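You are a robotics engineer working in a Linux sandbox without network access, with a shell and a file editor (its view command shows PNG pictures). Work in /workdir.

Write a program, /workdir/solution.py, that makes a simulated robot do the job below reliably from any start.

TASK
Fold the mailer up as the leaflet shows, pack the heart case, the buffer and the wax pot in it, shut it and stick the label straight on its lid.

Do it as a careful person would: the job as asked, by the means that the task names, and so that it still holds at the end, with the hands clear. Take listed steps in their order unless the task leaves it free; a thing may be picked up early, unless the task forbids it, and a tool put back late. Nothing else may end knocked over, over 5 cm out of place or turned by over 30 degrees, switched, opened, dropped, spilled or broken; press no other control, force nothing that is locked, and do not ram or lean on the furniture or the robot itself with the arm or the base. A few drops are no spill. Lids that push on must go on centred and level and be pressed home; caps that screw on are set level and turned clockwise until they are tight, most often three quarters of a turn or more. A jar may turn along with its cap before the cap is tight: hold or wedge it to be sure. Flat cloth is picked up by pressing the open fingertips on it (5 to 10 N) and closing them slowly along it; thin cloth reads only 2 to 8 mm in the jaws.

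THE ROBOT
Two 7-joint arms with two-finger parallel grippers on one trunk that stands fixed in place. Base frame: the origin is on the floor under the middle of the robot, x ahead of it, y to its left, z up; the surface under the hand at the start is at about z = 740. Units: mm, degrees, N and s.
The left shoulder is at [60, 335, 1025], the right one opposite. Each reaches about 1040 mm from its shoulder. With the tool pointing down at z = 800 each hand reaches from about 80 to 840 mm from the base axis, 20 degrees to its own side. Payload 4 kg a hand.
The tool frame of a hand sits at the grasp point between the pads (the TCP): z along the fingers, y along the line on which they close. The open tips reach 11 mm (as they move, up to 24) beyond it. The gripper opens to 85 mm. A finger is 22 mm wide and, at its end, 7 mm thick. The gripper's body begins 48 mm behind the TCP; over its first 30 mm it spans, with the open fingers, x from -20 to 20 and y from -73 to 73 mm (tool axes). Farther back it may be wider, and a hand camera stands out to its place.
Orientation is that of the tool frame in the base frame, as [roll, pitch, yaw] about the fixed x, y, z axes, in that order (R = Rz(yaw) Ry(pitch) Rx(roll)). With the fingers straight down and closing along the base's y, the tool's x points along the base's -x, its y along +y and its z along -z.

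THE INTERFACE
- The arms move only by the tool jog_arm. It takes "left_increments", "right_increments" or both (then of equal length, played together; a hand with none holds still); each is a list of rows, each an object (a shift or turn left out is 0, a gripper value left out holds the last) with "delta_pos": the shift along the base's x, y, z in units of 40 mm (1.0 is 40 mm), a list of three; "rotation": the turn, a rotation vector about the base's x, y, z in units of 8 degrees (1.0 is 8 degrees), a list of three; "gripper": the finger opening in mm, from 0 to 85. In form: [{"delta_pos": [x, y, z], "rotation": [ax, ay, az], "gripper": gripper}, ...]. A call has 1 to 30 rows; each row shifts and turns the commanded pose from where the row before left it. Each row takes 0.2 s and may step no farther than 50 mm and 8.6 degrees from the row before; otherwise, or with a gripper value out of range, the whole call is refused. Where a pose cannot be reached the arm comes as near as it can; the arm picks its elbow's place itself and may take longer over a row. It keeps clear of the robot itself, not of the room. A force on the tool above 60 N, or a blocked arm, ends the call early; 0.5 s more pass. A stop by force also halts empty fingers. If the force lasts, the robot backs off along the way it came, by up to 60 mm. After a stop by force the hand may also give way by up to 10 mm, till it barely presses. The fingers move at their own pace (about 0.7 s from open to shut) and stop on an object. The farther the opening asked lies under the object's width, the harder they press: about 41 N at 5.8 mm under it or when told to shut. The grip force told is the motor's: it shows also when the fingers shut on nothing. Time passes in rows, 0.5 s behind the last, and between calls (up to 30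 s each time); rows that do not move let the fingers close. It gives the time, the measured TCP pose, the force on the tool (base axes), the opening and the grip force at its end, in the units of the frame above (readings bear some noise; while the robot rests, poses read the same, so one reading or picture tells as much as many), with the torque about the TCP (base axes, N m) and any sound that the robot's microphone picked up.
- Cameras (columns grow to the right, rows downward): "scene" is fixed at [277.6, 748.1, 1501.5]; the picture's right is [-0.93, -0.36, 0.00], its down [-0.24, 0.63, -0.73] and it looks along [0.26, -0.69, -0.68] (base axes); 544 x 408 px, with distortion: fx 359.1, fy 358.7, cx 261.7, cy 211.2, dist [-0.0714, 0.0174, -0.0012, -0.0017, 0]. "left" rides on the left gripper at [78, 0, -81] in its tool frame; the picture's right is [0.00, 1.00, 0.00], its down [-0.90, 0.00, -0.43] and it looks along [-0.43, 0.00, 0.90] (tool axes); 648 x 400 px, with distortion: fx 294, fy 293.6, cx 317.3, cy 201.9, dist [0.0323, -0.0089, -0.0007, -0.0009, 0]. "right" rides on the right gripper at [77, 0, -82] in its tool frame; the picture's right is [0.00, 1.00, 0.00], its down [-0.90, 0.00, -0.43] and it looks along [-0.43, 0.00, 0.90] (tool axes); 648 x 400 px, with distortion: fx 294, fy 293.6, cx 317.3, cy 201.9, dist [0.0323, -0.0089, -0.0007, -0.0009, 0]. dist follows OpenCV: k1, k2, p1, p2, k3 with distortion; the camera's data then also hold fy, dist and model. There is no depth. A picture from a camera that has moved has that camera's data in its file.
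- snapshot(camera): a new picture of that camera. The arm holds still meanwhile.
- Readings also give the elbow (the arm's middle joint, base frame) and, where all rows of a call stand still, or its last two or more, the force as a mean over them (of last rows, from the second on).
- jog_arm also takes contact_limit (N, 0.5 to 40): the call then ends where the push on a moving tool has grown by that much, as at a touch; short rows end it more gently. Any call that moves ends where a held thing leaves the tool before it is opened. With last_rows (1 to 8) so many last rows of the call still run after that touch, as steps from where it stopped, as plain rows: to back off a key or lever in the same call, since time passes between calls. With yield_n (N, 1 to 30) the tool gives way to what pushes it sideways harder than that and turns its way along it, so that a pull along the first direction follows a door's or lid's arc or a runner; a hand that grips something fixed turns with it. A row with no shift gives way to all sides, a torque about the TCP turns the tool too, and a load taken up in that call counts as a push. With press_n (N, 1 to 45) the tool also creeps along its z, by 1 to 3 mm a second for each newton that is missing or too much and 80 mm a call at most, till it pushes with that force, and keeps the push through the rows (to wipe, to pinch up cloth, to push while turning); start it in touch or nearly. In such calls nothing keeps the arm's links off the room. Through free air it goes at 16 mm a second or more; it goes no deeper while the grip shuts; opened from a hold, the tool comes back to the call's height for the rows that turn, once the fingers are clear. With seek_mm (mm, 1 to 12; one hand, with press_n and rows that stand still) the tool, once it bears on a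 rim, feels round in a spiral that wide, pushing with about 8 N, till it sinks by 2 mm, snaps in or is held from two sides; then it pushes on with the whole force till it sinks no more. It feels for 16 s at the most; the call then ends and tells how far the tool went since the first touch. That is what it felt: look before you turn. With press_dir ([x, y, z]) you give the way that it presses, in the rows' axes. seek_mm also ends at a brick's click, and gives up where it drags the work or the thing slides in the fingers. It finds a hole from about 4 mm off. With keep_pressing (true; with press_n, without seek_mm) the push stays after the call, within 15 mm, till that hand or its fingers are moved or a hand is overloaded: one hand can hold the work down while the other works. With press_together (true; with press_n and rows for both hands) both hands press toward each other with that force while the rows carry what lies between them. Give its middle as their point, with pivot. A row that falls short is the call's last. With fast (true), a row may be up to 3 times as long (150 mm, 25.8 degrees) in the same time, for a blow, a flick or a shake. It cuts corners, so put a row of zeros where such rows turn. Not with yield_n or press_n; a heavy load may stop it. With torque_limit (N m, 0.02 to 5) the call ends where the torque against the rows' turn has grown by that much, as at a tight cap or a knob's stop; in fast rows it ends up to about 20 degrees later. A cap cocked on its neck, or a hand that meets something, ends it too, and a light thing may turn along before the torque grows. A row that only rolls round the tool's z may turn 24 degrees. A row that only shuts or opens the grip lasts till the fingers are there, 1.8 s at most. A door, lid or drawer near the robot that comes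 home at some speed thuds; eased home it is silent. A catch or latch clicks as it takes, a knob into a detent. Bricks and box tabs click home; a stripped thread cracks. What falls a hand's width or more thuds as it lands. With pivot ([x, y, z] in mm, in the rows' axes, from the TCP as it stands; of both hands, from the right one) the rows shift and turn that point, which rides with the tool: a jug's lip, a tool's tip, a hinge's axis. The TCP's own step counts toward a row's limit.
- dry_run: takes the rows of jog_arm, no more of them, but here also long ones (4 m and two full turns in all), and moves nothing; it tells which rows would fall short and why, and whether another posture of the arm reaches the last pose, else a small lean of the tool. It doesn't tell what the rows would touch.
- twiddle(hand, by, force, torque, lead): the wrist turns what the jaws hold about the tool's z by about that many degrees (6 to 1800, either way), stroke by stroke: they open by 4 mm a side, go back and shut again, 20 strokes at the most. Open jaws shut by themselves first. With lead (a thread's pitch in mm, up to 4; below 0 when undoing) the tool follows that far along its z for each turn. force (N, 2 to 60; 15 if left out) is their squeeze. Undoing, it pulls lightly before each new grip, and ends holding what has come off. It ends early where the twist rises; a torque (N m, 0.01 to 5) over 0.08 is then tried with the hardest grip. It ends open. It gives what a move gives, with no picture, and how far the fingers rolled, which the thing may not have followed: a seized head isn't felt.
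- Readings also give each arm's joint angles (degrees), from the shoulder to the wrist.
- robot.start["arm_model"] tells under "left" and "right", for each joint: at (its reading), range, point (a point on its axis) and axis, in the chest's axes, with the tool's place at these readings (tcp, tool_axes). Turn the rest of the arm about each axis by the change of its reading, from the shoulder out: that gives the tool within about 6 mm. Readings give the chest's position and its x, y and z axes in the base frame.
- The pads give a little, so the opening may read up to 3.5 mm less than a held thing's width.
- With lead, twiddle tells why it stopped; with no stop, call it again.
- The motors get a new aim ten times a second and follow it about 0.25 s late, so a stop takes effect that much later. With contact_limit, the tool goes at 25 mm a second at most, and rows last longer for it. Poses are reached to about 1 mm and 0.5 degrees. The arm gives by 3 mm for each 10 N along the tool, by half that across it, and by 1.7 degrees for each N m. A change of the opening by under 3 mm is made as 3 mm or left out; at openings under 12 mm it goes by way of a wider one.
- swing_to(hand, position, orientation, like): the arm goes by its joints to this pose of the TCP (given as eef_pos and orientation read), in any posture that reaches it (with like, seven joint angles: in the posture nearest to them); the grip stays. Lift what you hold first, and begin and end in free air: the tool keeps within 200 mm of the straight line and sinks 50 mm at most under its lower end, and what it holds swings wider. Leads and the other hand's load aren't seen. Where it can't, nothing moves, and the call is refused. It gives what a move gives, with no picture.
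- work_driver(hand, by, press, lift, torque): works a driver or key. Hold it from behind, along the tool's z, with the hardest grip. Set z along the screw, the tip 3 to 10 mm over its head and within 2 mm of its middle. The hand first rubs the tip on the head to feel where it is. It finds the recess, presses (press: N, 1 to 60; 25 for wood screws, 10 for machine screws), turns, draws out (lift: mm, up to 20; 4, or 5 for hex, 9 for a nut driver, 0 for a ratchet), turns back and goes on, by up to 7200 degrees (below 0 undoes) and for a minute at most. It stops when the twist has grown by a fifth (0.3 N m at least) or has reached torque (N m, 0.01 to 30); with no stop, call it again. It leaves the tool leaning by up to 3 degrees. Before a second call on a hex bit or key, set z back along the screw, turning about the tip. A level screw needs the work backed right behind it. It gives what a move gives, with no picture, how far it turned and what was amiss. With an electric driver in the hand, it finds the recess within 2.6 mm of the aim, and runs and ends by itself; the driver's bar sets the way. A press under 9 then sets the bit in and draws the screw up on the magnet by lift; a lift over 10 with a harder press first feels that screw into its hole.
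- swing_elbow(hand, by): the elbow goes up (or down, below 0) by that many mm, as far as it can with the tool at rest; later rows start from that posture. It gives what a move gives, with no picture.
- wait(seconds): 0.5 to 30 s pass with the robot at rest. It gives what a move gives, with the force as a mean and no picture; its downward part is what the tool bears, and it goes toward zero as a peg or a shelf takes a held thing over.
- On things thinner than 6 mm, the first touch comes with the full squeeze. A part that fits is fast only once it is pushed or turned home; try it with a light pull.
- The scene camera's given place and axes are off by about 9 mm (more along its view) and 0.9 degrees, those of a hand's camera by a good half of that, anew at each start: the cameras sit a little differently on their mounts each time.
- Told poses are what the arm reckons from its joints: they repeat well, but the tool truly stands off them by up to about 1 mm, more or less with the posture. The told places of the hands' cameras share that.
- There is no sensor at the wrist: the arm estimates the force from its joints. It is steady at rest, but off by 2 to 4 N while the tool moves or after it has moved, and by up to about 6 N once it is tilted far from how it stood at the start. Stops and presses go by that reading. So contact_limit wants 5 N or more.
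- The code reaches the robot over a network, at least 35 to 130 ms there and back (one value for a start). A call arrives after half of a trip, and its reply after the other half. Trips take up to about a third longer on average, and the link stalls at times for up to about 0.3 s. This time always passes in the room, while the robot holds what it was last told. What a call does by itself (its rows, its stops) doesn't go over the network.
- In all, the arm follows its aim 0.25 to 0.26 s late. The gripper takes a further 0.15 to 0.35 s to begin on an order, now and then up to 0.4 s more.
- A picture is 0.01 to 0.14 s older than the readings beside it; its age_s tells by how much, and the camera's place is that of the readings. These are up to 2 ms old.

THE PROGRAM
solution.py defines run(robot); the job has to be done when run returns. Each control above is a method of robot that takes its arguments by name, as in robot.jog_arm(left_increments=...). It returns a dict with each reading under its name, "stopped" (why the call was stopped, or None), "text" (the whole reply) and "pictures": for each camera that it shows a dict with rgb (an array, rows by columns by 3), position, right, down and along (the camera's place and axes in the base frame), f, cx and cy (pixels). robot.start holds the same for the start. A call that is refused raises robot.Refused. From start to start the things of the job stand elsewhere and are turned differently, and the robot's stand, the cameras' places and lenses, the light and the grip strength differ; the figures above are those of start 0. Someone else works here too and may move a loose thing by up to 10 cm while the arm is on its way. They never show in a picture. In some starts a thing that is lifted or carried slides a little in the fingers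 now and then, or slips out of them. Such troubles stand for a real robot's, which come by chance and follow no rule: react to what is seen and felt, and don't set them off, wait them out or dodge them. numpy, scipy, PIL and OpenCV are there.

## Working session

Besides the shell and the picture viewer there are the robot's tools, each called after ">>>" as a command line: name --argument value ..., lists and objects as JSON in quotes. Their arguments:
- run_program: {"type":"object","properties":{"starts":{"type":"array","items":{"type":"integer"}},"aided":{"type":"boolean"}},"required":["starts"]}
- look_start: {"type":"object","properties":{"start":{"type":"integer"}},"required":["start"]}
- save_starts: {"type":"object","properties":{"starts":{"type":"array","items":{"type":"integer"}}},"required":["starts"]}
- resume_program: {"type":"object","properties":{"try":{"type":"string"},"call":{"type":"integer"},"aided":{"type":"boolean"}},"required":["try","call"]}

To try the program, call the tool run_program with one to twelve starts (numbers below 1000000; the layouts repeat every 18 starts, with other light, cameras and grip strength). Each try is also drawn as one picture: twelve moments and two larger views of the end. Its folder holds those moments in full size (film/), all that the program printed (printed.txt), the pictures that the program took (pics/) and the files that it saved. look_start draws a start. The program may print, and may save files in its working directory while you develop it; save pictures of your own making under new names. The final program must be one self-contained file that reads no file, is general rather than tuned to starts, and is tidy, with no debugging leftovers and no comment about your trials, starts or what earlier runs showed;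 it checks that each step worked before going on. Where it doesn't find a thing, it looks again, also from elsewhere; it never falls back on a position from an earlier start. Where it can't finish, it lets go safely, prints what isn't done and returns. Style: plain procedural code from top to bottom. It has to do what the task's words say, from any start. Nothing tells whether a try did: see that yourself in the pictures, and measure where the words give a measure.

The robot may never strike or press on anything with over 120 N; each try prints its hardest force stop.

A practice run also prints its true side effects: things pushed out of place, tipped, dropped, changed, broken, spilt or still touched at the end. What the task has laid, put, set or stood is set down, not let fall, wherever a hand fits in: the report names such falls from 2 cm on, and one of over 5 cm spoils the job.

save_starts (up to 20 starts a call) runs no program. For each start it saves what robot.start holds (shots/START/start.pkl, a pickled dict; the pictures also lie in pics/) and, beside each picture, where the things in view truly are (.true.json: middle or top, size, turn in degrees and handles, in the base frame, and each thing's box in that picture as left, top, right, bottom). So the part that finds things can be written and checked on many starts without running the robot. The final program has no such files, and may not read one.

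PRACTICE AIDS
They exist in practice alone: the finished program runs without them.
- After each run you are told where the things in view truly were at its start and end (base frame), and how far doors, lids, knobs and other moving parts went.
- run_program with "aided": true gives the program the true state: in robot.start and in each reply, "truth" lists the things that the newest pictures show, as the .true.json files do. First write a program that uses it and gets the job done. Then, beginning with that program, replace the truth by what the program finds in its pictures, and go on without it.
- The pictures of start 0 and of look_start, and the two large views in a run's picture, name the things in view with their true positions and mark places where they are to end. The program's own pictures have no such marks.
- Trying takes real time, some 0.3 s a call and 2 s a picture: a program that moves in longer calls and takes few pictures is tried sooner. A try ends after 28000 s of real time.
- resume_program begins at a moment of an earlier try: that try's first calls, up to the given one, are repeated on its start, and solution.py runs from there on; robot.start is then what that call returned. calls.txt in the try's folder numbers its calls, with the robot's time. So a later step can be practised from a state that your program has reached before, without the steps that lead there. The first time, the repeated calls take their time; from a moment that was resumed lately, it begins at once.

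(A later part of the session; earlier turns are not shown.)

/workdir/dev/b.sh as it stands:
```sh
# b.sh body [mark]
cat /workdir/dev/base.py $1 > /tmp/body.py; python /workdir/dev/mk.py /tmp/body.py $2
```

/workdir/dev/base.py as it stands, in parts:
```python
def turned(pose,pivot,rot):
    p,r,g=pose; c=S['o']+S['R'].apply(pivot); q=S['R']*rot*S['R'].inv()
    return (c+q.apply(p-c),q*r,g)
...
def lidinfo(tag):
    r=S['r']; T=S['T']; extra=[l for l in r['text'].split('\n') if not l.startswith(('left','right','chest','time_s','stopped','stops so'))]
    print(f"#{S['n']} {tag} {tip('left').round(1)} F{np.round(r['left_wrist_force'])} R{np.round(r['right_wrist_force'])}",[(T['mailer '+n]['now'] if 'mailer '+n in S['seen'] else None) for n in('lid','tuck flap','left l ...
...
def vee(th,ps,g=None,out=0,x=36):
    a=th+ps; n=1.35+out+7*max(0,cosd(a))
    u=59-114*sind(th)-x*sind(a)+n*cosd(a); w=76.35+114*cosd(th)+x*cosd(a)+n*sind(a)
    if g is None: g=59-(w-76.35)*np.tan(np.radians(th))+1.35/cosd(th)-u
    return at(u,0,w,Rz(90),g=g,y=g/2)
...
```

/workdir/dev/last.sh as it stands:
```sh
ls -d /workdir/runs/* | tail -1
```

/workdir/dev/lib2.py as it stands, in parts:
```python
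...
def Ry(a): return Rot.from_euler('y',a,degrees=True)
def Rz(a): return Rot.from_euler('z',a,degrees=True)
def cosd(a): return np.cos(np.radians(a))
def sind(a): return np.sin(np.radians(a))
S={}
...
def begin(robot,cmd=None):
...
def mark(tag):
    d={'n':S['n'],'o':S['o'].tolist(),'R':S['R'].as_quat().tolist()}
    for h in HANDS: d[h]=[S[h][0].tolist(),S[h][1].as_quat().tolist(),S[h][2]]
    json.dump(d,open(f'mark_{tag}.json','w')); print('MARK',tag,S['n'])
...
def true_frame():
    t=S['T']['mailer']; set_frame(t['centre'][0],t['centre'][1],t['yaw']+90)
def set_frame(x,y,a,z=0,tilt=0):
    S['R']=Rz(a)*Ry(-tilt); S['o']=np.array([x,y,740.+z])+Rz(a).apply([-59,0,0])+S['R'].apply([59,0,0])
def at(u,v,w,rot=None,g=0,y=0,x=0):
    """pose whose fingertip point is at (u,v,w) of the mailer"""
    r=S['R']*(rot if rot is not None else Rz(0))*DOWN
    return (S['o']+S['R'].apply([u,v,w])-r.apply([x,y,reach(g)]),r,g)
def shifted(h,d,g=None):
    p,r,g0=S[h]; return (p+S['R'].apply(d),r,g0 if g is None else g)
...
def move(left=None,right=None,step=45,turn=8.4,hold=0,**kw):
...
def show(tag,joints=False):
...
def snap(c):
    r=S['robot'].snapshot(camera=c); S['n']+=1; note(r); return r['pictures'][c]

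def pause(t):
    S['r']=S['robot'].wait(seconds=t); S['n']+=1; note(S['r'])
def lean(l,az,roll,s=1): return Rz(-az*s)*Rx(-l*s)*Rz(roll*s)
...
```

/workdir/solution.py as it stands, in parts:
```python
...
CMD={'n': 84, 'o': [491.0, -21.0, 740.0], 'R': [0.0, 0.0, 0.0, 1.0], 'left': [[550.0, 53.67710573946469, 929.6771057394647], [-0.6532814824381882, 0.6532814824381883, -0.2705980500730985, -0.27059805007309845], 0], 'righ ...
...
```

```bash
cd /workdir; cat dev/kin.py dev/geo.py dev/cam.py dev/mont.py dev/mk.py dev/pr.sh dev/t1.py dev/layouts.py; ls runs | tail -5; ls runs/052*; cat shots/0/pics/000_scene.true.json | head -c 5000
```

```text
import numpy as np
from scipy.spatial.transform import Rotation as Rot
def rotm(ax,a):
    K=np.array([[0,-ax[2],ax[1]],[ax[2],0,-ax[0]],[-ax[1],ax[0],0]]);return np.eye(3)+np.sin(a)*K+(1-np.cos(a))*K@K
def fk(m,q,chest=np.array([0,0,1025.])):
    R=np.eye(3);t=np.zeros(3);pts=[];axs=[]
    for a0,p,ax,a in zip(m['at'],m['point'],m['axis'],q):
        p=R@np.array(p)+t; ax=R@(np.array(ax)/np.linalg.norm(ax)); pts.append(p+chest);axs.append(ax)
        r=rotm(ax,np.radians(a-a0)); R=r@R; t=r@(t-p)+p
    return np.array(pts),np.array(axs),R@np.array(m['tcp'])+t+chest,R@np.array(m['tool_axes']).T
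def reach_(g): return np.sqrt(57**2-(g/2-6)**2)-32.7
def hand_spheres(g):
    """(x,y,z,r) in the tool frame"""
    t=reach_(g);s=[]
    for sg in(-1,1):
        for z in(4,12,20,28,36):
            for x in(-7,0,7): s.append((x,sg*(g/2+3.5),t-z,4))
            if z>4:
                for x in(-5,5): s.append((x,sg*(g/2+8),t-z,5))
        a=np.array([sg*(g/2+25),t-52]); b=np.array([sg*(55+8*g/85),-65-25*g/85]); c=np.array([sg*(g/2+10),t-45]); d=np.array([sg*13,-80])
        for f in np.linspace(0,1,5):
            for x in(-9,9):
                p=a+(b-a)*f; s.append((x,p[0],p[1],9))
                p=c+(d-c)*f; s.append((x*1.3,p[0],p[1],7))
    s+=[(0,y,-70,19) for y in(-15,15)]+[(0,y,-88,19) for y in(-23,0,23)]
    s+=[(0,0,-z,40) for z in(135,160,185,210,235,260,285)]+[(x,y,-112,10) for x,y in[(28,0),(-28,0),(20,20),(20,-20),(-20,20),(-20,-20),(0,28),(0,-28)]]
    s+=[(-48,y,-z,11) for y in(-10,10) for z in(96,115)]
    s+=[(84,0,-101,19),(62,0,-115,7),(48,0,-121,7)]+[(62,y,-158,19) for y in(-28,0,28)]
    return np.array(s,float)
def arm_spheres(pts):
    s=[]
    for i,j,r in[(1,3,48),(3,5,44)]:
        for f in np.linspace(0,1,9): s.append((*(pts[i]+(pts[j]-pts[i])*f),r+(8 if f in(0,1) else 0)))
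    return np.array(s)
def spheres(m,q,g,p=None,R=None):
    pts,_,p0,R0=fk(m,q)
    if p is None: p,R=p0,R0
    h=hand_spheres(g); h[:,:3]=h[:,:3]@R.T+p
    return h,arm_spheres(pts)
def gap(a,b):
    return (np.linalg.norm(a[:,None,:3]-b[None,:,:3],axis=2)-a[:,None,3]-b[None,:,3]).min()
def clearance(model,r):
    o={}
    for h in('left','right'):
        o[h]=spheres(model[h],r[h+'_joint angles'],r[h+'_opening'],np.array(r[h+'_eef_pos']),Rot.from_euler('xyz',r[h+'_orientation'],degrees=True).as_matrix())
    L,R=o['left'],o['right']
    return gap(L[0],R[0]),min(gap(L[1],R[1]),gap(L[0],R[1]),gap(L[1],R[0]))
import sys; sys.path.insert(0,'/workdir/dev')
from kin import *
import cv2
exec(open('/workdir/dev/lib2.py').read())
def mirror(P): return [(u,-v) for u,v in P]
def sym(P): return P+mirror(P)[::-1]
PAN={'floor':(None,None,sym([(-59,98),(59,98)])),
 'front':('floor',((-59,0),(0,1)),sym([(-59,94.5),(-134,94.5)])),
 'back':('floor',((59,0),(0,-1)),sym([(59,94.5),(134,94.5)])),
 'lid':('back',((134,0),(0,-1)),sym([(134,87),(248,87)])),
 'flap':('lid',((248,0),(0,-1)),sym([(248,81),(305,81),(317,69)]))}
for s,n in((1,'L'),(-1,'R')):
    m=(lambda P:P) if s>0 else mirror
    PAN['fe'+n]=('front',((0,95*s),(s,0)),m([(-61,95),(-61,149),(-120,149),(-130,139),(-130,95)]))
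    PAN['be'+n]=('back',((0,95*s),(s,0)),m([(61,95),(61,149),(120,149),(130,139),(130,95)]))
    PAN['wing'+n]=('lid',((0,87*s),(s,0)),m([(140,87),(148,112),(165,136),(187,151),(220,151),(242,87)]))
    PAN['out'+n]=('floor',((0,98*s),(s,0)),m([(-59,98),(59,98),(59,173),(-59,173)]))
    PAN['top'+n]=('out'+n,((0,173*s),(s,0)),m([(-57,173),(57,173),(57,180),(-57,180)]))
    PAN['in'+n]=('top'+n,((0,180*s),(s,0)),m([(-55,180),(55,180),(52,250),(-52,250)]))
def place(name,P,A):
    P=np.c_[P,np.full(len(P),1.35)]
    while PAN[name][0]:
        (p,ax)=PAN[name][1]; p=np.array([*p,1.35])
        P=Rot.from_rotvec(np.array([*ax,0.])*A.get(name,0),degrees=True).apply(P-p)+p
        name=PAN[name][0]
    return P
def fill(poly,d=4):
    poly=np.array(poly,np.float32); lo,hi=poly.min(0),poly.max(0)
    G=np.array([(u,v) for u in np.arange(lo[0],hi[0],d) for v in np.arange(lo[1],hi[1],d)])
    G=G[[cv2.pointPolygonTest(poly,(float(u),float(v)),False)>=0 for u,v in G]]
    E=np.vstack([np.linspace(a,b,int(np.linalg.norm(b-a)/2)+2) for a,b in zip(poly,np.roll(poly,1,0))])
    return np.vstack([G,E])
PTS={n:fill(PAN[n][2]) for n in PAN}
def hs(pose):
    p,r,g=pose; h=hand_spheres(g); h[:,:3]=r.apply(h[:,:3])+p; return h
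def check(tag,pose,A,other=None,hand='left',frame=None):
    """gaps of fingertips (t) and of the rest of the hand to each panel"""
    h=hs(pose); loc=hand_spheres(pose[2]); tipmask=loc[:,2]>reach(pose[2])-14
    s=f'{tag}:'
    for n in PAN:
        P=S['R'].apply(place(n,PTS[n],A))+S['o']
        d=(np.linalg.norm(h[:,None,:3]-P[None],axis=2).min(1)-h[:,3]-1.35)
        a,b=d[tipmask].min(),d[~tipmask].min()
        if min(a,b)<7:
            k=np.where(~tipmask)[0][d[~tipmask].argmin()]
            s+=f' {n} t{a:.0f}/{b:.0f}'+(f'@{(loc[k,:3]*[1,1,-1]+[0,0,reach(pose[2])]).round().astype(int).tolist()}'.replace(' ','') if b<4 else '')
    low=(h[~tipmask,2]-h[~tipmask,3]).min()-740
    w=pose[0]-pose[1].apply([0,0,310]); sh=np.array([60,335 if hand=='left' else -335,1025])
    s+=f' | low {low:.0f} wrist {np.linalg.norm(w-sh):.0f}'
    if other is not None: s+=f' other {gap(h,hs(other)):.0f}'
    print(s)
import pickle
ARM=pickle.load(open('/workdir/shots/0/start.pkl','rb'))['arm_model']
LO=np.array([r[0] for r in ARM['left']['range']]); HI=np.array([r[1] for r in ARM['left']['range']])
def ik(hand,pose,q,pref=None,it=60):
    q=np.array(q,float); p1,r1=pose[0],pose[1]
    for i in range(it):
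        pts,axs,p,R=fk(ARM[hand],q)
        e=np.r_[(p1-p)/300,(r1*Rot.from_matrix(R).inv()).as_rotvec()]
        J=np.vstack([np.cross(axs,p-pts).T/300,axs.T])
        W=np.where((q>=HI-1e-6)|(q<=LO+1e-6),0.05,1.0)
        Jw=J*W; Ji=(Jw.T@np.linalg.inv(Jw@Jw.T+1e-4*np.eye(6)))*W[:,None]
        dq=Ji@e
        if pref is not None and i<it-8: dq+=(np.eye(7)-Ji@J)@np.radians(np.array(pref)-q)*0.2
        dq*=min(1,0.3/(abs(dq).max()+1e-9)); q=np.clip(q+np.degrees(dq),LO,HI)
        if pref is None and np.linalg.norm(e)<1e-4: break
    return q,np.linalg.norm(e[:3])*300+np.degrees(np.linalg.norm(e[3:])),pts[3]
def follow(hand,poses,q,pref=None,tags=None):
    for k,P in enumerate(poses):
        q,e,el=ik(hand,P,q,pref)
        print(tags[k] if tags else k,np.round(q).astype(int).tolist(),'elbow',np.round(el).astype(int).tolist(),'ERR %.0f'%e if e>0.5 else '')
    return q
import pickle,numpy as np,cv2,json
def load(path):
    c=json.load(open(path[:-4]+'.json'))
    for k in ['position','right','down','along','dist']: c[k]=np.array(c[k],float)
    c['rgb']=cv2.imread(path)[...,::-1].copy()
    return c
def proj(c,P):
    d=P-c['position']; z=d@c['along']; x=d@c['right']/z; y=d@c['down']/z
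    k1,k2,p1,p2,k3=c['dist']; r2=x*x+y*y; s=1+k1*r2+k2*r2*r2+k3*r2**3
    return np.stack([c['f']*(x*s+2*p1*x*y+p2*(r2+2*x*x))+c['cx'],c['fy']*(y*s+p1*(r2+2*y*y)+2*p2*x*y)+c['cy']],-1)
def ortho(c,cen,ang,z,ur,vr,s):
    a=np.radians(ang);U=np.array([np.cos(a),np.sin(a),0]);V=np.array([-np.sin(a),np.cos(a),0])
    v,u=np.meshgrid(np.arange(vr[1],vr[0],-s),np.arange(ur[1],ur[0],-s))
    P=np.array([cen[0],cen[1],z])+u[...,None]*U+v[...,None]*V
    uv=proj(c,P).astype(np.float32)
    return cv2.remap(c['rgb'],uv[...,0],uv[...,1],cv2.INTER_CUBIC)
def grid(im,ur,vr,s,step=50):
    im=im.copy()
    for u in range(-500,500,step):
        y=int(round((ur[1]-u)/s)); 
        for v in range(-500,500,step):
            x=int(round((vr[1]-v)/s)); cv2.drawMarker(im,(x,y),(255,0,0),cv2.MARKER_CROSS,7)
        cv2.putText(im,str(u),(2,y),0,0.4,(255,255,0))
    for v in range(-500,500,step):
        cv2.putText(im,str(v),(int((vr[1]-v)/s),12),0,0.4,(255,255,0))
    return im
import sys,glob
from PIL import Image, ImageDraw
# usage: mont.py out cols scale files...
out,cols,scale=sys.argv[1],int(sys.argv[2]),float(sys.argv[3])
fs=sys.argv[4:]
ims=[]
for f in fs:
    im=Image.open(f).convert('RGB')
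    if f.endswith('left.png') or f.endswith('right.png'): im=im.rotate(180)
    im=im.resize((int(im.size[0]*scale),int(im.size[1]*scale)),Image.LANCZOS)
    ImageDraw.Draw(im).text((3,3),f.split('/')[-1],fill=(255,255,0))
    ims.append(im)
w=max(i.size[0] for i in ims);h=max(i.size[1] for i in ims)
M=Image.new('RGB',(w*cols,h*((len(ims)+cols-1)//cols)))
for i,im in enumerate(ims): M.paste(im,((i%cols)*w,(i//cols)*h))
M.save(out)
# mk.py body.py [markfile]  -> solution.py
import sys,pickle,json
model=pickle.load(open('/workdir/shots/0/start.pkl','rb'))['arm_model']
cmd=json.load(open(sys.argv[2])) if len(sys.argv)>2 else None
open('/workdir/solution.py','w').write(open('/workdir/dev/kin.py').read()+f'MODEL={model!r}\nCMD={cmd!r}\n'+open('/workdir/dev/lib2.py').read()+open(sys.argv[1]).read())
grep -v '^left\|^right\|^chest\|^time' $(sh /workdir/dev/last.sh)/printed.txt | cut -c1-200 | sed -n "${1:-1},${2:-200}p"
def run(robot):
    begin(robot,CMD); true_frame()
    try:
        crease_flap(); shut()
    except Halt: pass
import json,glob,numpy as np,cv2
def things(s):
    T={}
    for f in glob.glob(f'/workdir/shots/{s}/pics/*.true.json'):
        d=json.load(open(f))
        for t in (d if isinstance(d,list) else d['things']): T[t['name']]=t
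    return T
half=[(-134,0),(-134,94.5),(-130,95),(-130,140),(-120,149),(-61,149),(-59,98),(-59,173),(-55,180),(-52,252),(52,252),(55,180),(59,173),(59,98),(61,149),(120,149),(130,140),(130,95),(134,87),(140,87),(160,130),(187,151),(220,151),(242,87),(248,81),(317,75),(317,0)]
BL=np.array(half+[(u,-v) for u,v in half[::-1]])
def rot(a): a=np.radians(a); return np.array([[np.cos(a),-np.sin(a)],[np.sin(a),np.cos(a)]])
if __name__=='__main__':
    ims=[]
    for s in range(18):
        T=things(s); im=np.full((240,380,3),255,np.uint8)
        px=lambda P:np.int32(np.c_[(620-P[:,1])/3.2,(1000-P[:,0])/3.2])
        for x in range(300,1000,100): cv2.line(im,*map(tuple,px(np.array([[x,620],[x,-600]])).tolist()),(225,225,225))
        for y in range(-500,700,100): cv2.line(im,*map(tuple,px(np.array([[250,y],[1000,y]])).tolist()),(225,225,225) if y else (150,150,150))
        m=T['mailer']; cv2.fillPoly(im,[px(BL@rot(m['yaw']+90).T+m['centre'][:2])],(150,140,30))
        line=f"{s:2d} M{m['centre'][:2]} {m['yaw']+90}"
        for n,c in[('heart case',(0,0,255)),('buffer',(30,70,130)),('wax pot',(0,200,230)),('label',(180,180,180))]:
            if n not in T: line+=f' {n}?'; continue
            t=T[n]; q=np.array([[-1,-1],[1,-1],[1,1],[-1,1]])*np.array(t['size'][:2])/2
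            if n=='label': cv2.fillPoly(im,[px((np.array([[-1,-1],[1,-1],[1,1],[-1,1]])*[60,60]+[0,37])@rot(t['yaw']).T+t['centre'][:2])],(90,20,20))
            cv2.fillPoly(im,[px(q@rot(t['yaw']).T+t['centre'][:2])],c)
            line+=f" {n[:3]}{[int(v) for v in t['centre'][:2]]}{t['yaw']:.0f}"
        print(line)
        cv2.putText(im,str(s),(5,20),0,0.7,(0,0,0),2); cv2.rectangle(im,(0,0),(379,239),(0,0,0)); ims.append(im)
    ims+=[ims[0]*0]*2
    cv2.imwrite('/tmp/a.png',np.vstack([np.hstack(ims[i:i+4]) for i in range(0,20,4)]))
048_start0
049_start0
050_start0
051_start0
052_start0
calls.txt
film
film.png
mark_creased.json
mark_shut.json
mark_tucked.json
pics
printed.txt
solution.py
{"time_s": 0.0, "things": [{"name": "mailer", "centre": [517.0, -25.0, 741.0], "size": [196.0, 118.0, 3.0], "yaw": -106.0, "tilt": 0, "foot_top_z": [740.0, 743.0], "box": [246, 186, 313, 238]}, {"name": "heart case", "centre": [440.0, 416.0, 748.0], "size": [90.0, 56.0, 16.0], "yaw": 170.0, "tilt": 0, "foot_top_z": [740.0, 756.0], "box": [227, 325, 275, 368]}, {"name": "mailer inside", "top": [520.0, -26.0, 743.0], "size": [152.0, 91.0], "yaw": -106.0}, {"name": "buffer", "centre": [646.0, 325.0, 748.0], "size": [70.0, 40.0, 16.0], "yaw": 115.0, "tilt": 0, "foot_top_z": [740.0, 756.0], "box": [178, 274, 197, 302]}, {"name": "wax pot", "centre": [730.0, 192.0, 748.0], "size": [50.0, 50.0, 17.0], "yaw": 25.0, "tilt": 0, "foot_top_z": [740.0, 757.0], "box": [174, 233, 193, 249]}, {"name": "label", "centre": [691.0, -386.0, 815.0], "size": [100.0, 91.0, 0.0], "yaw": -65.0, "tilt": 0, "foot_top_z": [814.0, 816.0], "box": [253, 116, 269, 130]}, {"name": "mailer right outer wall", "centre": [478.0, -155.0, 741.0], "moves": "turns", "axis": [-0.96, 0.28, 0.0], "pivot": [489.0, -119.0, 741.0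], "now": -0.0, "shut_open": [90.0, 0.0], "box": [282, 176, 325, 201]}, {"name": "mailer right wall top", "centre": [467.0, -194.0, 741.0], "moves": "turns", "axis": [-0.96, 0.28, 0.0], "pivot": [468.0, -191.0, 741.0], "now": 0.0, "shut_open": [90.0, 0.0], "box": [296, 175, 325, 187]}, {"name": "mailer right back ear", "centre": [573.0, -168.0, 741.0], "handles": [[564.0, -187.0, 741.0]], "moves": "turns", "axis": [-0.96, 0.28, 0.0], "pivot": [583.0, -143.0, 741.0], "now": 0.0, "shut_open": [90.0, 0.0], "box": [264, 172, 284, 186]}, {"name": "mailer right inner wall", "centre": [455.0, -233.0, 741.0], "handles": [[447.0, -261.0, 741.0]], "moves": "turns", "axis": [-0.96, 0.28, 0.0], "pivot": [466.0, -198.0, 741.0], "now": 0.0, "shut_open": [90.0, 0.0], "box": [296, 164, 335, 186]}, {"name": "mailer right front ear", "centre": [391.0, -114.0, 741.0], "handles": [[389.0, -135.0, 741.0]], "moves": "turns", "axis": [-0.96, 0.28, 0.0], "pivot": [396.0, -88.0, 741.0], "now": -0.0, "shut_open": [90.0, 0.0], "box": [313, 192, 336, 210]}, {"name": "mailer back wall", "centre": [609.0, -52.0, 741.0], "moves": "turns", "axis": [-0.28, -0.96, 0.0], "pivot": [573.0, -42.0, 741.0], "now": -0.0, "shut_open": [90.0, 0.0], "box": [227, 178, 281, 220]}, {"name": "mailer right lid wing", "centre": [667.0, -189.0, 741.0], "handles": [[669.0, -221.0, 741.0]], "moves": "turns", "axis": [-0.96, 0.28, 0.0], "pivot": [674.0, -162.0, 741.0], "now": 0.0, "shut_open": [90.0, 0.0], "box": [238, 161, 264, 179]}, {"name": "mailer left front ear", "centre": [460.0, 119.0, 741.0], "handles": [[469.0, 137.0, 741.0]], "moves": "turns", "axis": [0.96, -0.28, 0.0], "pivot": [450.0, 94.0, 741.0], "now": -0.0, "shut_open": [90.0, 0.0], "box": [269, 237, 299, 259]}, {"name": "mailer front wall", "centre": [424.0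, 2.0, 741.0], "moves": "turns", "axis": [0.28, 0.96, 0.0], "pivot": [460.0, -8.0, 741.0], "now": -0.0, "shut_open": [90.0, 0.0], "box": [278, 200, 334, 250]}, {"name": "mailer lid", "centre": [700.0, -79.0, 741.0], "moves": "turns", "axis": [-0.28, -0.96, 0.0], "pivot": [645.0, -63.0, 741.0], "now": -0.0, "shut_open": [90.0, 0.0], "box": [202, 167, 262, 209]}]}
```

View /workdir/start0/pics/000_scene.png

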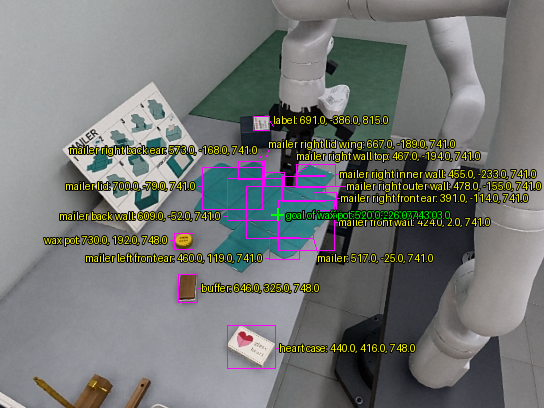

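```bash
cd /workdir; sh dev/pr.sh 1 80; cat runs/052_start0/calls.txt | tail -30 | cut -c1-150; ls runs/052_start0/film runs/052_start0/pics | head -60
```

```text
#89 t202 flap: L[59.4,10.6,226.5] g2.9 F[1,2,-4] R[-15.4,-103.4,71.9] g15.6 F[-6,-4,31] gap 133/272
      [-4, 37, -28, 86, -31, 50, 91][310, 352, 1363] [-40, 67, -74, 111, 48, 37, 132][350, -585, 1193]
      [491, -19, 741] 0.0 0 bw=90 fw=89 llw=100 rbe=90 rfe=90 riw=96 rlw=100 row=90 rwt=84
#90 t206 creased: L[32.9,11.0,188.3] g2.9 F[2,6,-3] R[-14.0,-102.3,71.9] g16.1 F[-4,-2,29] gap 111/288
      [-6, 81, -42, 139, 32, -99, 146][472, 379, 1095] [-40, 67, -74, 110, 48, 37, 132][350, -584, 1193]
      [493, -18, 742] 0.0 0 fw=89 llw=100 lwt=87 lid=-2 rbe=90 rfe=90 riw=96 rlw=100 row=90 rwt=84 tf=98
#93 t210 let go: L[0.7,50.9,238.8] g24.0 F[3,2,-4] R[-13.9,-101.9,71.9] g15.6 F[-3,-2,28] gap 155/303
      [-33, 46, -78, 139, -21, -38, 124][305, 503, 1320] [-40, 67, -74, 110, 48, 37, 132][350, -584, 1193]
      [493, -18, 741] 0.0 0 bw=89 fw=89 llw=100 rbe=90 rfe=90 riw=96 rlw=100 row=90 rwt=84 tf=51
#94 t214 above: L[72.1,0.6,240.5] g44.0 F[1,1,-2] R[-13.8,-101.8,71.9] g15.6 F[-3,-1,28] gap 121/162
      [33, 46, -5, 46, 4, 88, 53][315, 173, 1320] [-40, 67, -74, 111, 48, 37, 132][350, -584, 1194]
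      [493, -18, 741] 0.0 0 bw=89 fw=89 llw=100 rbe=90 rfe=90 riw=96 rlw=100 row=90 rwt=84 tf=51
#94 above [ 72.1   0.6 240.5] F[ 1.  1. -2.] R[-3. -1. 28.] [0.1, 50.6, 100.1, 99.9, 89.4] [493.0, -18.0, 741.0] -90.0
MARK creased 94
#95 (0, 60, 44) [ 52.1   0.7 213.7] F[-0.  1. -1.] R[-3. -2. 28.] [2.9, 55.6, 100.1, 99.9, 89.4] [493.0, -18.0, 741.0] -90.0
#96 (5, 75, 44) [ 36.5   0.9 199.7] F[1. 1. 0.] R[-3. -2. 28.] [6.8, 71.2, 100.1, 99.9, 89.4] [493.0, -18.0, 741.0] -90.0
#97 (9, 90, 42) [ 26.5   1.1 186.6] F[1. 2. 1.] R[-3. -2. 28.] [10.0, 85.7, 100.1, 99.9, 89.5] [493.0, -18.0, 741.0] -90.0
#98 (14, 100) [ 16.4   1.  175.7] F[0. 2. 2.] R[-3. -2. 28.] [14.3, 95.2, 100.1, 99.9, 89.5] [493.0, -18.0, 741.0] -90.0
#99 (25, 103) [  1.4   0.4 160.9] F[1. 1. 3.] R[-3. -2. 28.] [24.8, 97.3, 100.1, 99.9, 89.5] [493.0, -18.0, 741.0] -90.0
#100 (37, 107) [ -9.8   0.4 141. ] F[-2.  1.  3.] R[-3. -2. 28.] [36.2, 101.6, 100.0, 99.9, 89.5] [493.0, -18.0, 741.0] -90.0
#101 (47, 111) [-14.7   0.2 123.7] F[-2.  2.  3.] R[-3. -2. 28.] [45.5, 104.6, 100.0, 99.8, 89.5] [493.0, -17.0, 741.0] -90.0
#102 7 [-18.7  -0.1 113.4] F[-2.  2.  2.] R[-3. -2. 28.] [52.4, 106.8, 100.0, 99.8, 89.5] [493.0, -17.0, 741.0] -90.0
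#103 14 [-22.    0.2 104.2] F[ 0.  1. -0.] R[-3. -2. 28.] [58.8, 107.4, 100.0, 99.8, 89.5] [493.0, -17.0, 741.0] -90.0
#104 20 [-24.5   0.5  94.8] F[-2.  0. -0.] R[-2. -2. 28.] [65.1, 107.9, 100.0, 99.8, 89.5] [493.0, -17.0, 741.0] -90.0
#106 free [  0.1   0.  152.3] F[-0.  1. -2.] R[-3. -1. 28.] [43.9, 61.7, 99.9, 99.7, 89.2] [493.0, -17.0, 741.0] -90.0
MARK tucked 106
#107 70 [-23.7   0.1 112.8] F[1. 1. 0.] R[-2. -1. 28.] [68.8, 61.5, 99.9, 99.7, 89.3] [493.0, -17.0, 741.0] -90.0
#108 80 [-28.4   0.1  95.8] F[0. 0. 0.] R[-3. -1. 28.] [78.8, 61.5, 99.9, 99.7, 89.3] [493.0, -17.0, 741.0] -90.0
#109 88 [-29.9  -0.4  83.7] F[-1.  2.  4.] R[-3. -1. 28.] [85.6, 53.8, 99.9, 99.7, 90.0] [494.0, -17.0, 741.0] -90.0
#110 91 [-30.1  -0.3  81.3] F[-2.  3.  9.] R[-2. -1. 28.] [86.7, 48.9, 99.9, 99.7, 91.0] [494.0, -17.0, 741.0] -90.0
#111 94 [-30.2  -0.4  80.6] F[-4.  5. 16.] R[-2. -1. 27.] [87.1, 42.4, 99.9, 99.7, 91.0] [494.0, -17.0, 741.0] -90.0
#113 off [-30.1  -0.1 161.3] F[ 1.  0. -2.] R[-2. -1. 28.] [52.6, 49.3, 99.9, 99.7, 91.0] [494.0, -17.0, 741.0] -90.0
#115 wait [-30.1   0.  161.3] F[ 1.  0. -2.] R[-2. -1. 28.] [52.6, 49.3, 99.9, 99.7, 90.9] [494.0, -17.0, 741.0] -90.0
MARK shut 115
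86 196.3 s jog_arm
87 197.6 s jog_arm
88 200.2 s jog_arm
89 201.5 s jog_arm
90 206.1 s jog_arm
91 207.9 s jog_arm
92 209.5 s jog_arm
93 210.5 s jog_arm
94 214.2 s jog_arm
95 215.3 s jog_arm
96 216.3 s jog_arm
97 217.8 s jog_arm
98 219.3 s jog_arm
99 220.7 s jog_arm
100 221.7 s jog_arm
101 222.7 s jog_arm
102 223.6 s jog_arm
103 224.3 s jog_arm
104 225.1 s jog_arm
105 226.1 s jog_arm
106 229.8 s jog_arm
107 231.4 s jog_arm
108 232.3 s jog_arm
109 233.3 s jog_arm
110 234.1 s jog_arm
111 234.8 s jog_arm
112 237.4 s wait
113 238.5 s jog_arm
114 244.1 s wait
115 244.2 s snapshot
runs/052_start0/film:
00_193s.png
01_193s.png
02_193s.png
03_206s.png
04_206s.png
05_218s.png
06_218s.png
07_230s.png
08_230s.png
09_244s.png
10_244s.png
11_244s.png

runs/052_start0/pics:
119_scene.json
119_scene.png
154_left.json
154_left.png
```

View /workdir/runs/052_start0/film.png

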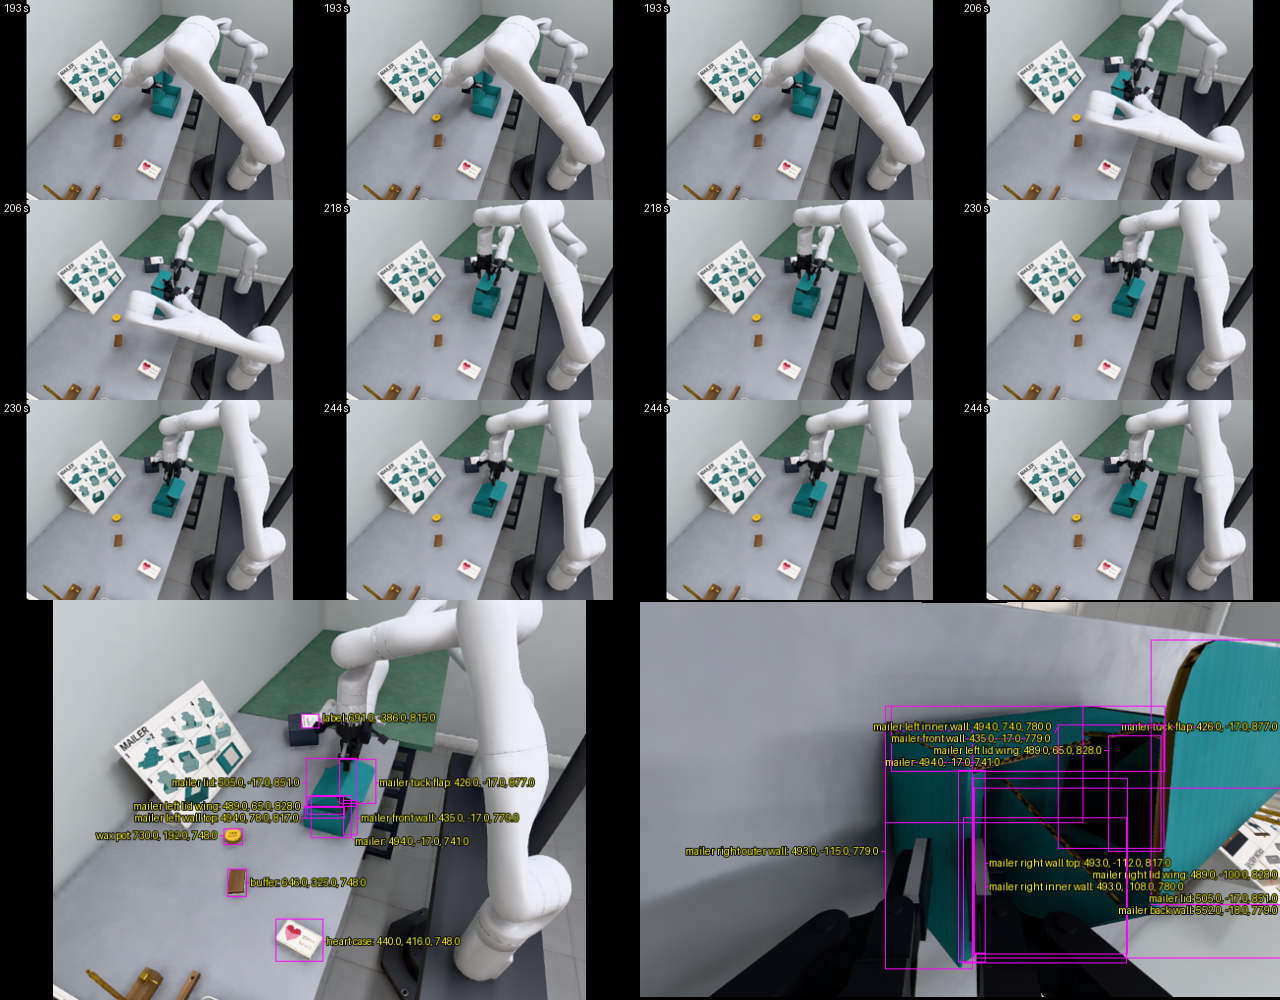

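```bash
cd /workdir; cat >> dev/base.py <<'EOF'
def onlid(th,r,g,l=0):
    return at(59-r*sind(th)+1.35*cosd(th),0,76.35+r*cosd(th)+1.35*sind(th),Ry(-l)*Rz(90),g=g,y=-g/2)
def shut():
    move(left=[vee(*p) for p in[(0,60,44),(5,75,44),(9,90,42),(14,100),(25,105),(37,111),(46,116)]],step=14); lidinfo('vee')
    move(left=[turned(vee(46,116),[59,0,76.35],Ry(-a)) for a in(7,14,20)]); lidinfo('in'); mark('in')
    for p in[(68,74,48,15),(74,78,52,8),(80,82,52,0),(86,85,50),(90,85,50),(93,85,50),(96,85,50)]:
        move(left=onlid(*p),step=10); lidinfo(str(p))
    pause(3); lidinfo('held'); mark('held')
    move(left=shifted('left',[0,0,30]),step=10); lidinfo('off'); move(left=shifted('left',[0,0,90])); pause(5); snap('left'); lidinfo('wait'); mark('shut')
EOF
cat > dev/t1.py <<'EOF'
def run(robot):
    begin(robot,CMD); true_frame()
    try:
        shut()
    except Halt: pass
EOF
sh dev/b.sh dev/t1.py runs/052_start0/mark_creased.json
```

```text
(no output)
```

>>> resume_program --try "052_start0" --call 94 --aided true

```text
start 0: the program ran to its end; ended at 237 s after 14 calls; force stops 0; side effects: pk box right roll is still touched; picture: runs/053_start0/film.png
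truly, at the start (base frame, mm): mailer middle [517.0, -25.0, 741.0], turned -106.0 degrees; heart case middle [440.0, 416.0, 748.0], turned 170.0 degrees; mailer inside top [520.0, -26.0, 743.0], turned -106.0 degrees; buffer middle [646.0, 325.0, 748.0], turned 115.0 degrees; wax pot middle [730.0, 192.0, 748.0], turned 25.0 degrees; label middle [691.0, -386.0, 815.0], turned -65.0 degrees; mailer right outer wall middle [478.0, -155.0, 741.0], turned to -0.0 degrees (shut 90.0, open 0.0); mailer right wall top middle [467.0, -194.0, 741.0], turned to 0.0 degrees (shut 90.0, open 0.0); mailer right back ear middle [573.0, -168.0, 741.0], turned to 0.0 degrees (shut 90.0, open 0.0); mailer right inner wall middle [455.0, -233.0, 741.0], turned to 0.0 degrees (shut 90.0, open 0.0); mailer right front ear middle [391.0, -114.0, 741.0], turned to -0.0 degrees (shut 90.0, open 0.0); mailer back wall middle [609.0, -52.0, 741.0], turned to -0.0 degrees (shut 90.0, open 0.0); mailer right lid wing middle [667.0, -189.0, 741.0], turned to 0.0 degrees (shut 90.0, open 0.0); mailer left front ear middle [460.0, 119.0, 741.0], turned to -0.0 degrees (shut 90.0, open 0.0); mailer front wall middle [424.0, 2.0, 741.0], turned to -0.0 degrees (shut 90.0, open 0.0); mailer lid middle [700.0, -79.0, 741.0], turned to -0.0 degrees (shut 90.0, open 0.0)
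truly, at the end (base frame, mm): mailer middle [486.0, -15.0, 741.0], turned -87.0 degrees; heart case middle [440.0, 416.0, 748.0], turned 170.0 degrees; buffer middle [646.0, 325.0, 748.0], turned 115.0 degrees; wax pot middle [730.0, 192.0, 748.0], turned 25.0 degrees; label middle [691.0, -386.0, 815.0], turned -65.0 degrees; mailer right wall top middle [491.0, -110.0, 817.0], turned to 83.6 degrees (shut 90.0, open 0.0); mailer right outer wall middle [491.0, -114.0, 779.0], turned to 89.7 degrees (shut 90.0, open 0.0); mailer right inner wall middle [491.0, -106.0, 780.0], turned to 95.8 degrees (shut 90.0, open 0.0); mailer right lid wing middle [492.0, -97.0, 787.0], turned to 99.7 degrees (shut 90.0, open 0.0); mailer right front ear middle [458.0, -112.0, 778.0], turned to 89.5 degrees (shut 90.0, open 0.0); mailer lid middle [487.0, -15.0, 814.0], turned to 91.3 degrees (shut 90.0, open 0.0); mailer tuck flap middle [430.0, -18.0, 778.0], turned to 88.3 degrees (shut 90.0, open 0.0); mailer front wall middle [427.0, -18.0, 779.0], turned to 89.4 degrees (shut 90.0, open 0.0); mailer back wall middle [545.0, -12.0, 779.0], turned to 91.0 degrees (shut 90.0, open 0.0); mailer left wall top middle [481.0, 80.0, 817.0], turned to 86.8 degrees (shut 90.0, open 0.0); mailer left front ear middle [449.0, 78.0, 778.0], turned to 89.5 degrees (shut 90.0, open 0.0)
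truly, parts that move: mailer right outer wall turns from 90 (shut) to 0 (open) degrees: -0 at the start, -0 to 90.4 on the way, 89.7 at the end; mailer right wall top turns from 90 (shut) to 0 (open) degrees: 0 at the start, 0 to 83.7 on the way, 83.6 at the end; mailer right back ear turns from 90 (shut) to 0 (open) degrees: 0 at the start, 0 to 90.1 on the way, 89.5 at the end; mailer right inner wall turns from 90 (shut) to 0 (open) degrees: 0 at the start, 0 to 95.8 on the way, 95.8 at the end; mailer right front ear turns from 90 (shut) to 0 (open) degrees: -0 at the start, -0 to 90.1 on the way, 89.5 at the end; mailer back wall turns from 90 (shut) to 0 (open) degrees: -0 at the start, -0 to 91 on the way, 91 at the end; mailer right lid wing turns from 90 (shut) to 0 (open) degrees: 0 at the start, 0 to 100 on the way, 99.7 at the end; mailer left front ear turns from 90 (shut) to 0 (open) degrees: -0 at the start, -0 to 89.5 on the way, 89.5 at the end
#95 vee [-11.7  -0.2 124.3] F[-2.  2.  3.] R[-3. -2. 28.] [42.7, 112.6, 100.0, 99.8, 89.5] [493.0, -18.0, 741.0] -90.0
#96 in [-22.    0.2  96.6] F[-2.  2. -0.] R[-2. -2. 28.] [64.0, 114.0, 100.0, 99.8, 89.5] [493.0, -18.0, 741.0] -90.0
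MARK in 96
STOP stopped in row 1 (left hand): the held thing left the tool; the commanded pose is now the measured one
#97 (68, 74, 48, 15) [-30.3   1.4 101. ] F[ 1.  2. -0.] R[ 0. -2.  4.] [64.1, 106.1, 99.9, 99.8, 89.3] [493.0, -17.0, 741.0] -90.0
#98 (74, 78, 52, 8) [-40.4  -0.3  96.5] F[2. 3. 1.] R[-1. -2.  6.] [70.7, 103.7, 99.9, 99.7, 89.1] [490.0, -16.0, 741.0] -89.0
#99 (80, 82, 52, 0) [-47.   -1.2  93. ] F[0. 2. 1.] R[-1. -1.  4.] [76.7, 100.5, 99.9, 99.7, 89.2] [487.0, -15.0, 741.0] -87.0
#100 (86, 85, 50) [-51.1  -0.3  83.7] F[-0.  2.  0.] R[-1. -1.  4.] [84.6, 94.7, 99.8, 99.7, 89.3] [486.0, -15.0, 741.0] -87.0
#101 (90, 85, 50) [-51.   -0.5  77.9] F[-1.  2.  1.] R[-1. -1.  4.] [88.9, 90.8, 99.8, 99.7, 89.3] [486.0, -15.0, 741.0] -87.0
#102 (93, 85, 50) [-50.1  -0.8  74.7] F[-2.  2.  3.] R[-1. -1.  4.] [91.3, 88.3, 99.8, 99.7, 89.3] [486.0, -15.0, 741.0] -87.0
#103 (96, 85, 50) [-47.   -0.7  73.6] F[0. 2. 8.] R[-1. -1.  4.] [91.4, 88.3, 99.8, 99.7, 89.3] [486.0, -15.0, 741.0] -87.0
#104 held [-47.   -0.7  73.5] F[1. 2. 8.] R[-1. -1.  4.] [91.3, 88.3, 99.8, 99.7, 89.3] [486.0, -15.0, 741.0] -87.0
MARK held 104
#105 off [-50.2  -0.5  98.4] F[1. 2. 0.] R[-1. -1.  4.] [91.3, 88.3, 99.8, 99.7, 89.3] [486.0, -15.0, 741.0] -87.0
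#108 wait [-50.   -0.6 188. ] F[ 0.  1. -2.] R[-1. -1.  4.] [91.3, 88.3, 99.8, 99.7, 89.4] [486.0, -15.0, 741.0] -87.0
MARK shut 108
```

```bash
cd /workdir; cat > dev/t1.py <<'EOF'
def run(robot):
    begin(robot,None); true_frame()
    t=S['T']['label']; print(t)
    set_frame(t['centre'][0],t['centre'][1],t['yaw']+90)
    try:
        move(right=at(-20,0,200,g=85)); show('above',1); snap('right')
        move(right=at(-110,0,130,Ry(-50),g=85)); show('front',1); snap('right')
        move(right=at(-110,0,130,Ry(-50)*Rz(-90),g=85)); show('front',1); snap('right')
        move(right=at(-110,0,80,Ry(-85)*Rz(-90),g=85)); show('front',1); snap('right')
        move(right=at(-70,-130,130,lean(50,0,0,-1),g=85)); show('side',1); snap('right')
    except Halt: pass
EOF
sh dev/b.sh dev/t1.py; python dev/layouts.py
```

```text
 0 M[517.0, -25.0] -16.0 hea[440, 416]170 buf[646, 325]115 wax[730, 192]25 lab[691, -386]-65
 1 M[547.0, -30.0] -9.0 hea[464, 273]14 buf[754, 204]-91 wax[427, 454]60 lab[622, -314]-59
 2 M[528.0, -87.0] -35.0 hea[661, 343]-104 buf[494, 338]61 wax[576, 238]-113 lab[596, -393]-104
 3 M[551.0, -88.0] -8.0 hea[825, 155]106 buf[592, 339]-6 wax[721, 196]-19 lab[655, -420]-69
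 4 M[432.0, 4.0] -2.0 hea[497, 365]126 buf[780, 267]25 wax[618, 237]114 lab[661, -321]-90
 5 M[488.0, 28.0] 22.0 hea[530, 355]-172 buf[654, 406]-48 wax[362, 319]-11 lab[629, -342]-52
 6 M[562.0, -5.0] -8.0 hea[581, 424]111 buf[695, 470]170 wax[479, 242]52 lab[740, -332]-60
 7 M[548.0, -105.0] 19.0 hea[576, 351]-28 buf[800, 144]-54 wax[762, 273]-68 lab[677, -445]-103
 8 M[560.0, -95.0] 10.0 hea[574, 363]50 buf[732, 261]-151 wax[448, 279]-90 lab[744, -374]-116
 9 M[501.0, -23.0] -11.0 hea[708, 351]-68 buf[448, 313]167 wax[599, 272]-38 lab[613, -332]-104
10 M[537.0, -95.0] -8.0 hea[672, 281]-176 buf[710, 83]-168 wax[555, 263]35 lab[731, -433]-106
11 M[575.0, 139.0] 4.0 hea[710, 449]-174 buf[457, 309]-162 wax[548, 467]55 lab[782, -228]-116
12 M[462.0, 100.0] -25.0 hea[490, 559]96 buf[626, 394]-102 wax[709, 294]-2 lab[567, -284]-74
13 M[501.0, 104.0] -13.0 hea[423, 348]77 buf[671, 303]166 wax[589, 429]-111 lab[558, -302]-62
14 M[467.0, 4.0] -34.0 hea[407, 350]-125 buf[324, 171]-177 wax[527, 344]81 lab[370, -426]-90
15 M[562.0, -40.0] 1.0 hea[664, 262]109 buf[498, 335]53 wax[674, 163]108 lab[736, -353]-81
16 M[539.0, -30.0] 17.0 hea[522, 350]-141 buf[605, 214]3 wax[664, 337]-120 lab[701, -362]-79
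17 M[481.0, 145.0] -20.0 hea[584, 468]149 buf[711, 368]37 wax[467, 424]-141 lab[668, -149]-114
```

>>> run_program --starts '[0]' --aided true

```text
start 0: the program ran to its end; ended at 14 s after 9 calls; force stops 0; side effects: none; picture: runs/054_start0/film.png
truly, at the start (base frame, mm): mailer middle [517.0, -25.0, 741.0], turned -106.0 degrees; heart case middle [440.0, 416.0, 748.0], turned 170.0 degrees; mailer inside top [520.0, -26.0, 743.0], turned -106.0 degrees; buffer middle [646.0, 325.0, 748.0], turned 115.0 degrees; wax pot middle [730.0, 192.0, 748.0], turned 25.0 degrees; label middle [691.0, -386.0, 815.0], turned -65.0 degrees; mailer right outer wall middle [478.0, -155.0, 741.0], turned to -0.0 degrees (shut 90.0, open 0.0); mailer right wall top middle [467.0, -194.0, 741.0], turned to 0.0 degrees (shut 90.0, open 0.0); mailer right back ear middle [573.0, -168.0, 741.0], turned to 0.0 degrees (shut 90.0, open 0.0); mailer right inner wall middle [455.0, -233.0, 741.0], turned to 0.0 degrees (shut 90.0, open 0.0); mailer right front ear middle [391.0, -114.0, 741.0], turned to -0.0 degrees (shut 90.0, open 0.0); mailer back wall middle [609.0, -52.0, 741.0], turned to -0.0 degrees (shut 90.0, open 0.0); mailer right lid wing middle [667.0, -189.0, 741.0], turned to 0.0 degrees (shut 90.0, open 0.0); mailer left front ear middle [460.0, 119.0, 741.0], turned to -0.0 degrees (shut 90.0, open 0.0); mailer front wall middle [424.0, 2.0, 741.0], turned to -0.0 degrees (shut 90.0, open 0.0); mailer lid middle [700.0, -79.0, 741.0], turned to -0.0 degrees (shut 90.0, open 0.0)
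truly, at the end (base frame, mm): mailer middle [517.0, -25.0, 741.0], turned -106.0 degrees; heart case middle [440.0, 416.0, 748.0], turned 170.0 degrees; mailer inside top [520.0, -26.0, 743.0], turned -106.0 degrees; buffer middle [646.0, 325.0, 748.0], turned 115.0 degrees; wax pot middle [730.0, 192.0, 748.0], turned 25.0 degrees; label middle [691.0, -386.0, 815.0], turned -65.0 degrees; label feeder middle [725.0, -370.0, 777.0], turned -65.0 degrees; mailer right lid wing middle [667.0, -189.0, 741.0], turned to 0.0 degrees (shut 90.0, open 0.0); mailer left front ear middle [460.0, 119.0, 741.0], turned to -0.0 degrees (shut 90.0, open 0.0); mailer right inner wall middle [455.0, -233.0, 741.0], turned to 0.0 degrees (shut 90.0, open 0.0); mailer right back ear middle [573.0, -168.0, 741.0], turned to 0.0 degrees (shut 90.0, open 0.0); mailer left wall top middle [567.0, 145.0, 741.0], turned to 0.0 degrees (shut 90.0, open 0.0); mailer left inner wall middle [578.0, 183.0, 741.0], turned to 0.0 degrees (shut 90.0, open 0.0); mailer left outer wall middle [555.0, 106.0, 741.0], turned to -0.0 degrees (shut 90.0, open 0.0); mailer right wall top middle [467.0, -194.0, 741.0], turned to 0.0 degrees (shut 90.0, open 0.0); mailer front wall middle [424.0, 2.0, 741.0], turned to -0.0 degrees (shut 90.0, open 0.0)
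truly, parts that move: mailer right outer wall turns from 90 (shut) to 0 (open) degrees: -0 at the start, -0 to -0 on the way, -0 at the end; mailer right wall top turns from 90 (shut) to 0 (open) degrees: 0 at the start, 0 to 0 on the way, 0 at the end; mailer right back ear turns from 90 (shut) to 0 (open) degrees: 0 at the start, 0 to 0 on the way, 0 at the end; mailer right inner wall turns from 90 (shut) to 0 (open) degrees: 0 at the start, 0 to 0 on the way, 0 at the end; mailer right front ear turns from 90 (shut) to 0 (open) degrees: -0 at the start, -0 to -0 on the way, -0 at the end; mailer back wall turns from 90 (shut) to 0 (open) degrees: -0 at the start, -0 to -0 on the way, -0 at the end; mailer right lid wing turns from 90 (shut) to 0 (open) degrees: 0 at the start, 0 to 0 on the way, 0 at the end; mailer left front ear turns from 90 (shut) to 0 (open) degrees: -0 at the start, -0 to -0 on the way, -0 at the end
{'name': 'label', 'centre': [691.0, -386.0, 815.0], 'size': [100.0, 91.0, 0.0], 'yaw': -65.0, 'tilt': 0, 'foot_top_z': [814.0, 816.0]}
#1 t3 above: L[-3.1,637.7,331.4] g85.1 F[0,0,0] R[-22.3,8.4,202.6] g85.1 F[0,1,2] gap 489/515
      [-2, 12, -29, 88, 6, 82, 153][145, 339, 1437] [-26, 78, -113, 53, 94, 116, 175][422, -523, 1120]
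      [517, -25, 741] -16.0 0 
#3 t5 front: L[-3.0,637.8,331.4] g85.1 F[-1,0,0] R[-112.5,9.4,133.0] g85.1 F[-1,-1,0] gap 534/520
      [-2, 12, -29, 88, 6, 82, 153][145, 339, 1437] [-72, 104, -115, 121, 107, 71, 160][170, -724, 925]
      [517, -25, 741] -16.0 0 
#5 t8 front: L[-3.1,637.7,331.3] g85.1 F[-1,0,0] R[-112.2,8.0,133.1] g85.1 F[0,0,2] gap 513/520
      [-2, 12, -29, 88, 6, 82, 153][145, 339, 1437] [-70, 109, -120, 121, 108, 77, 72][183, -711, 894]
      [517, -25, 741] -16.0 0 
#7 t10 front: L[-3.1,637.7,331.4] g85.1 F[-1,0,0] R[-112.7,7.7,83.2] g85.1 F[-2,0,0] gap 568/518
      [-2, 12, -29, 88, 6, 82, 153][145, 339, 1437] [-97, 125, -82, 119, 114, 16, 100][9, -674, 788]
      [517, -25, 741] -16.0 0 
#9 t14 FELL SHORT right: L[-3.1,637.7,331.4] g85.1 F[0,0,0] R[-81.9,-85.8,120.5] g85.1 F[-2,-1,1] ROT25 gap 663/521
      [-2, 12, -29, 88, 6, 82, 153][145, 339, 1437] [-38, 87, -22, 7, 150, -116, 28][387, -594, 1047]
      [517, -25, 741] -16.0 0 
time_s: 13.9
left_eef_pos: [418.7, 190.6, 1082.4]
left_orientation: [180.0, 0.0, -179.9]
left_wrist_force: [-0.3, 0.2, -0.3]
left_wrist_torque: [-0.05, -0.02, -0.06]
left_opening: 85.1
left_finger_force: 0.1
left_joint angles: [-2.2, 12.1, -29.2, 87.8, 6.0, 81.6, 152.6]
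left_elbow: [144.9, 339.2, 1437.0]
right_eef_pos: [652.8, -507.8, 866.2]
right_orientation: [121.5, 4.6, -178.8]
right_wrist_force: [-1.6, -1.6, 0.7]
right_wrist_torque: [0.08, -0.22, 0.17]
right_opening: 85.1
right_finger_force: 0.0
right_joint angles: [-38.2, 87.3, -21.7, 7.2, 149.7, -116.0, 28.2]
right_elbow: [387.0, -594.0, 1046.9]
right hand out of reach, approached as far as the arm can: row 10 (row 10: joint 6 at its end (1 is at the shoulder); short by 13.0 mm and 8.0 degrees)
right joints allow a turn about the tool's z of: [200.0, -140.0]
chest position: [0.1, 0.0, 1025.0]
chest axes: [[1.0, 0.0, 0.0], [0.0, 1.0, 0.0], [0.0, 0.0, 1.0]]
```

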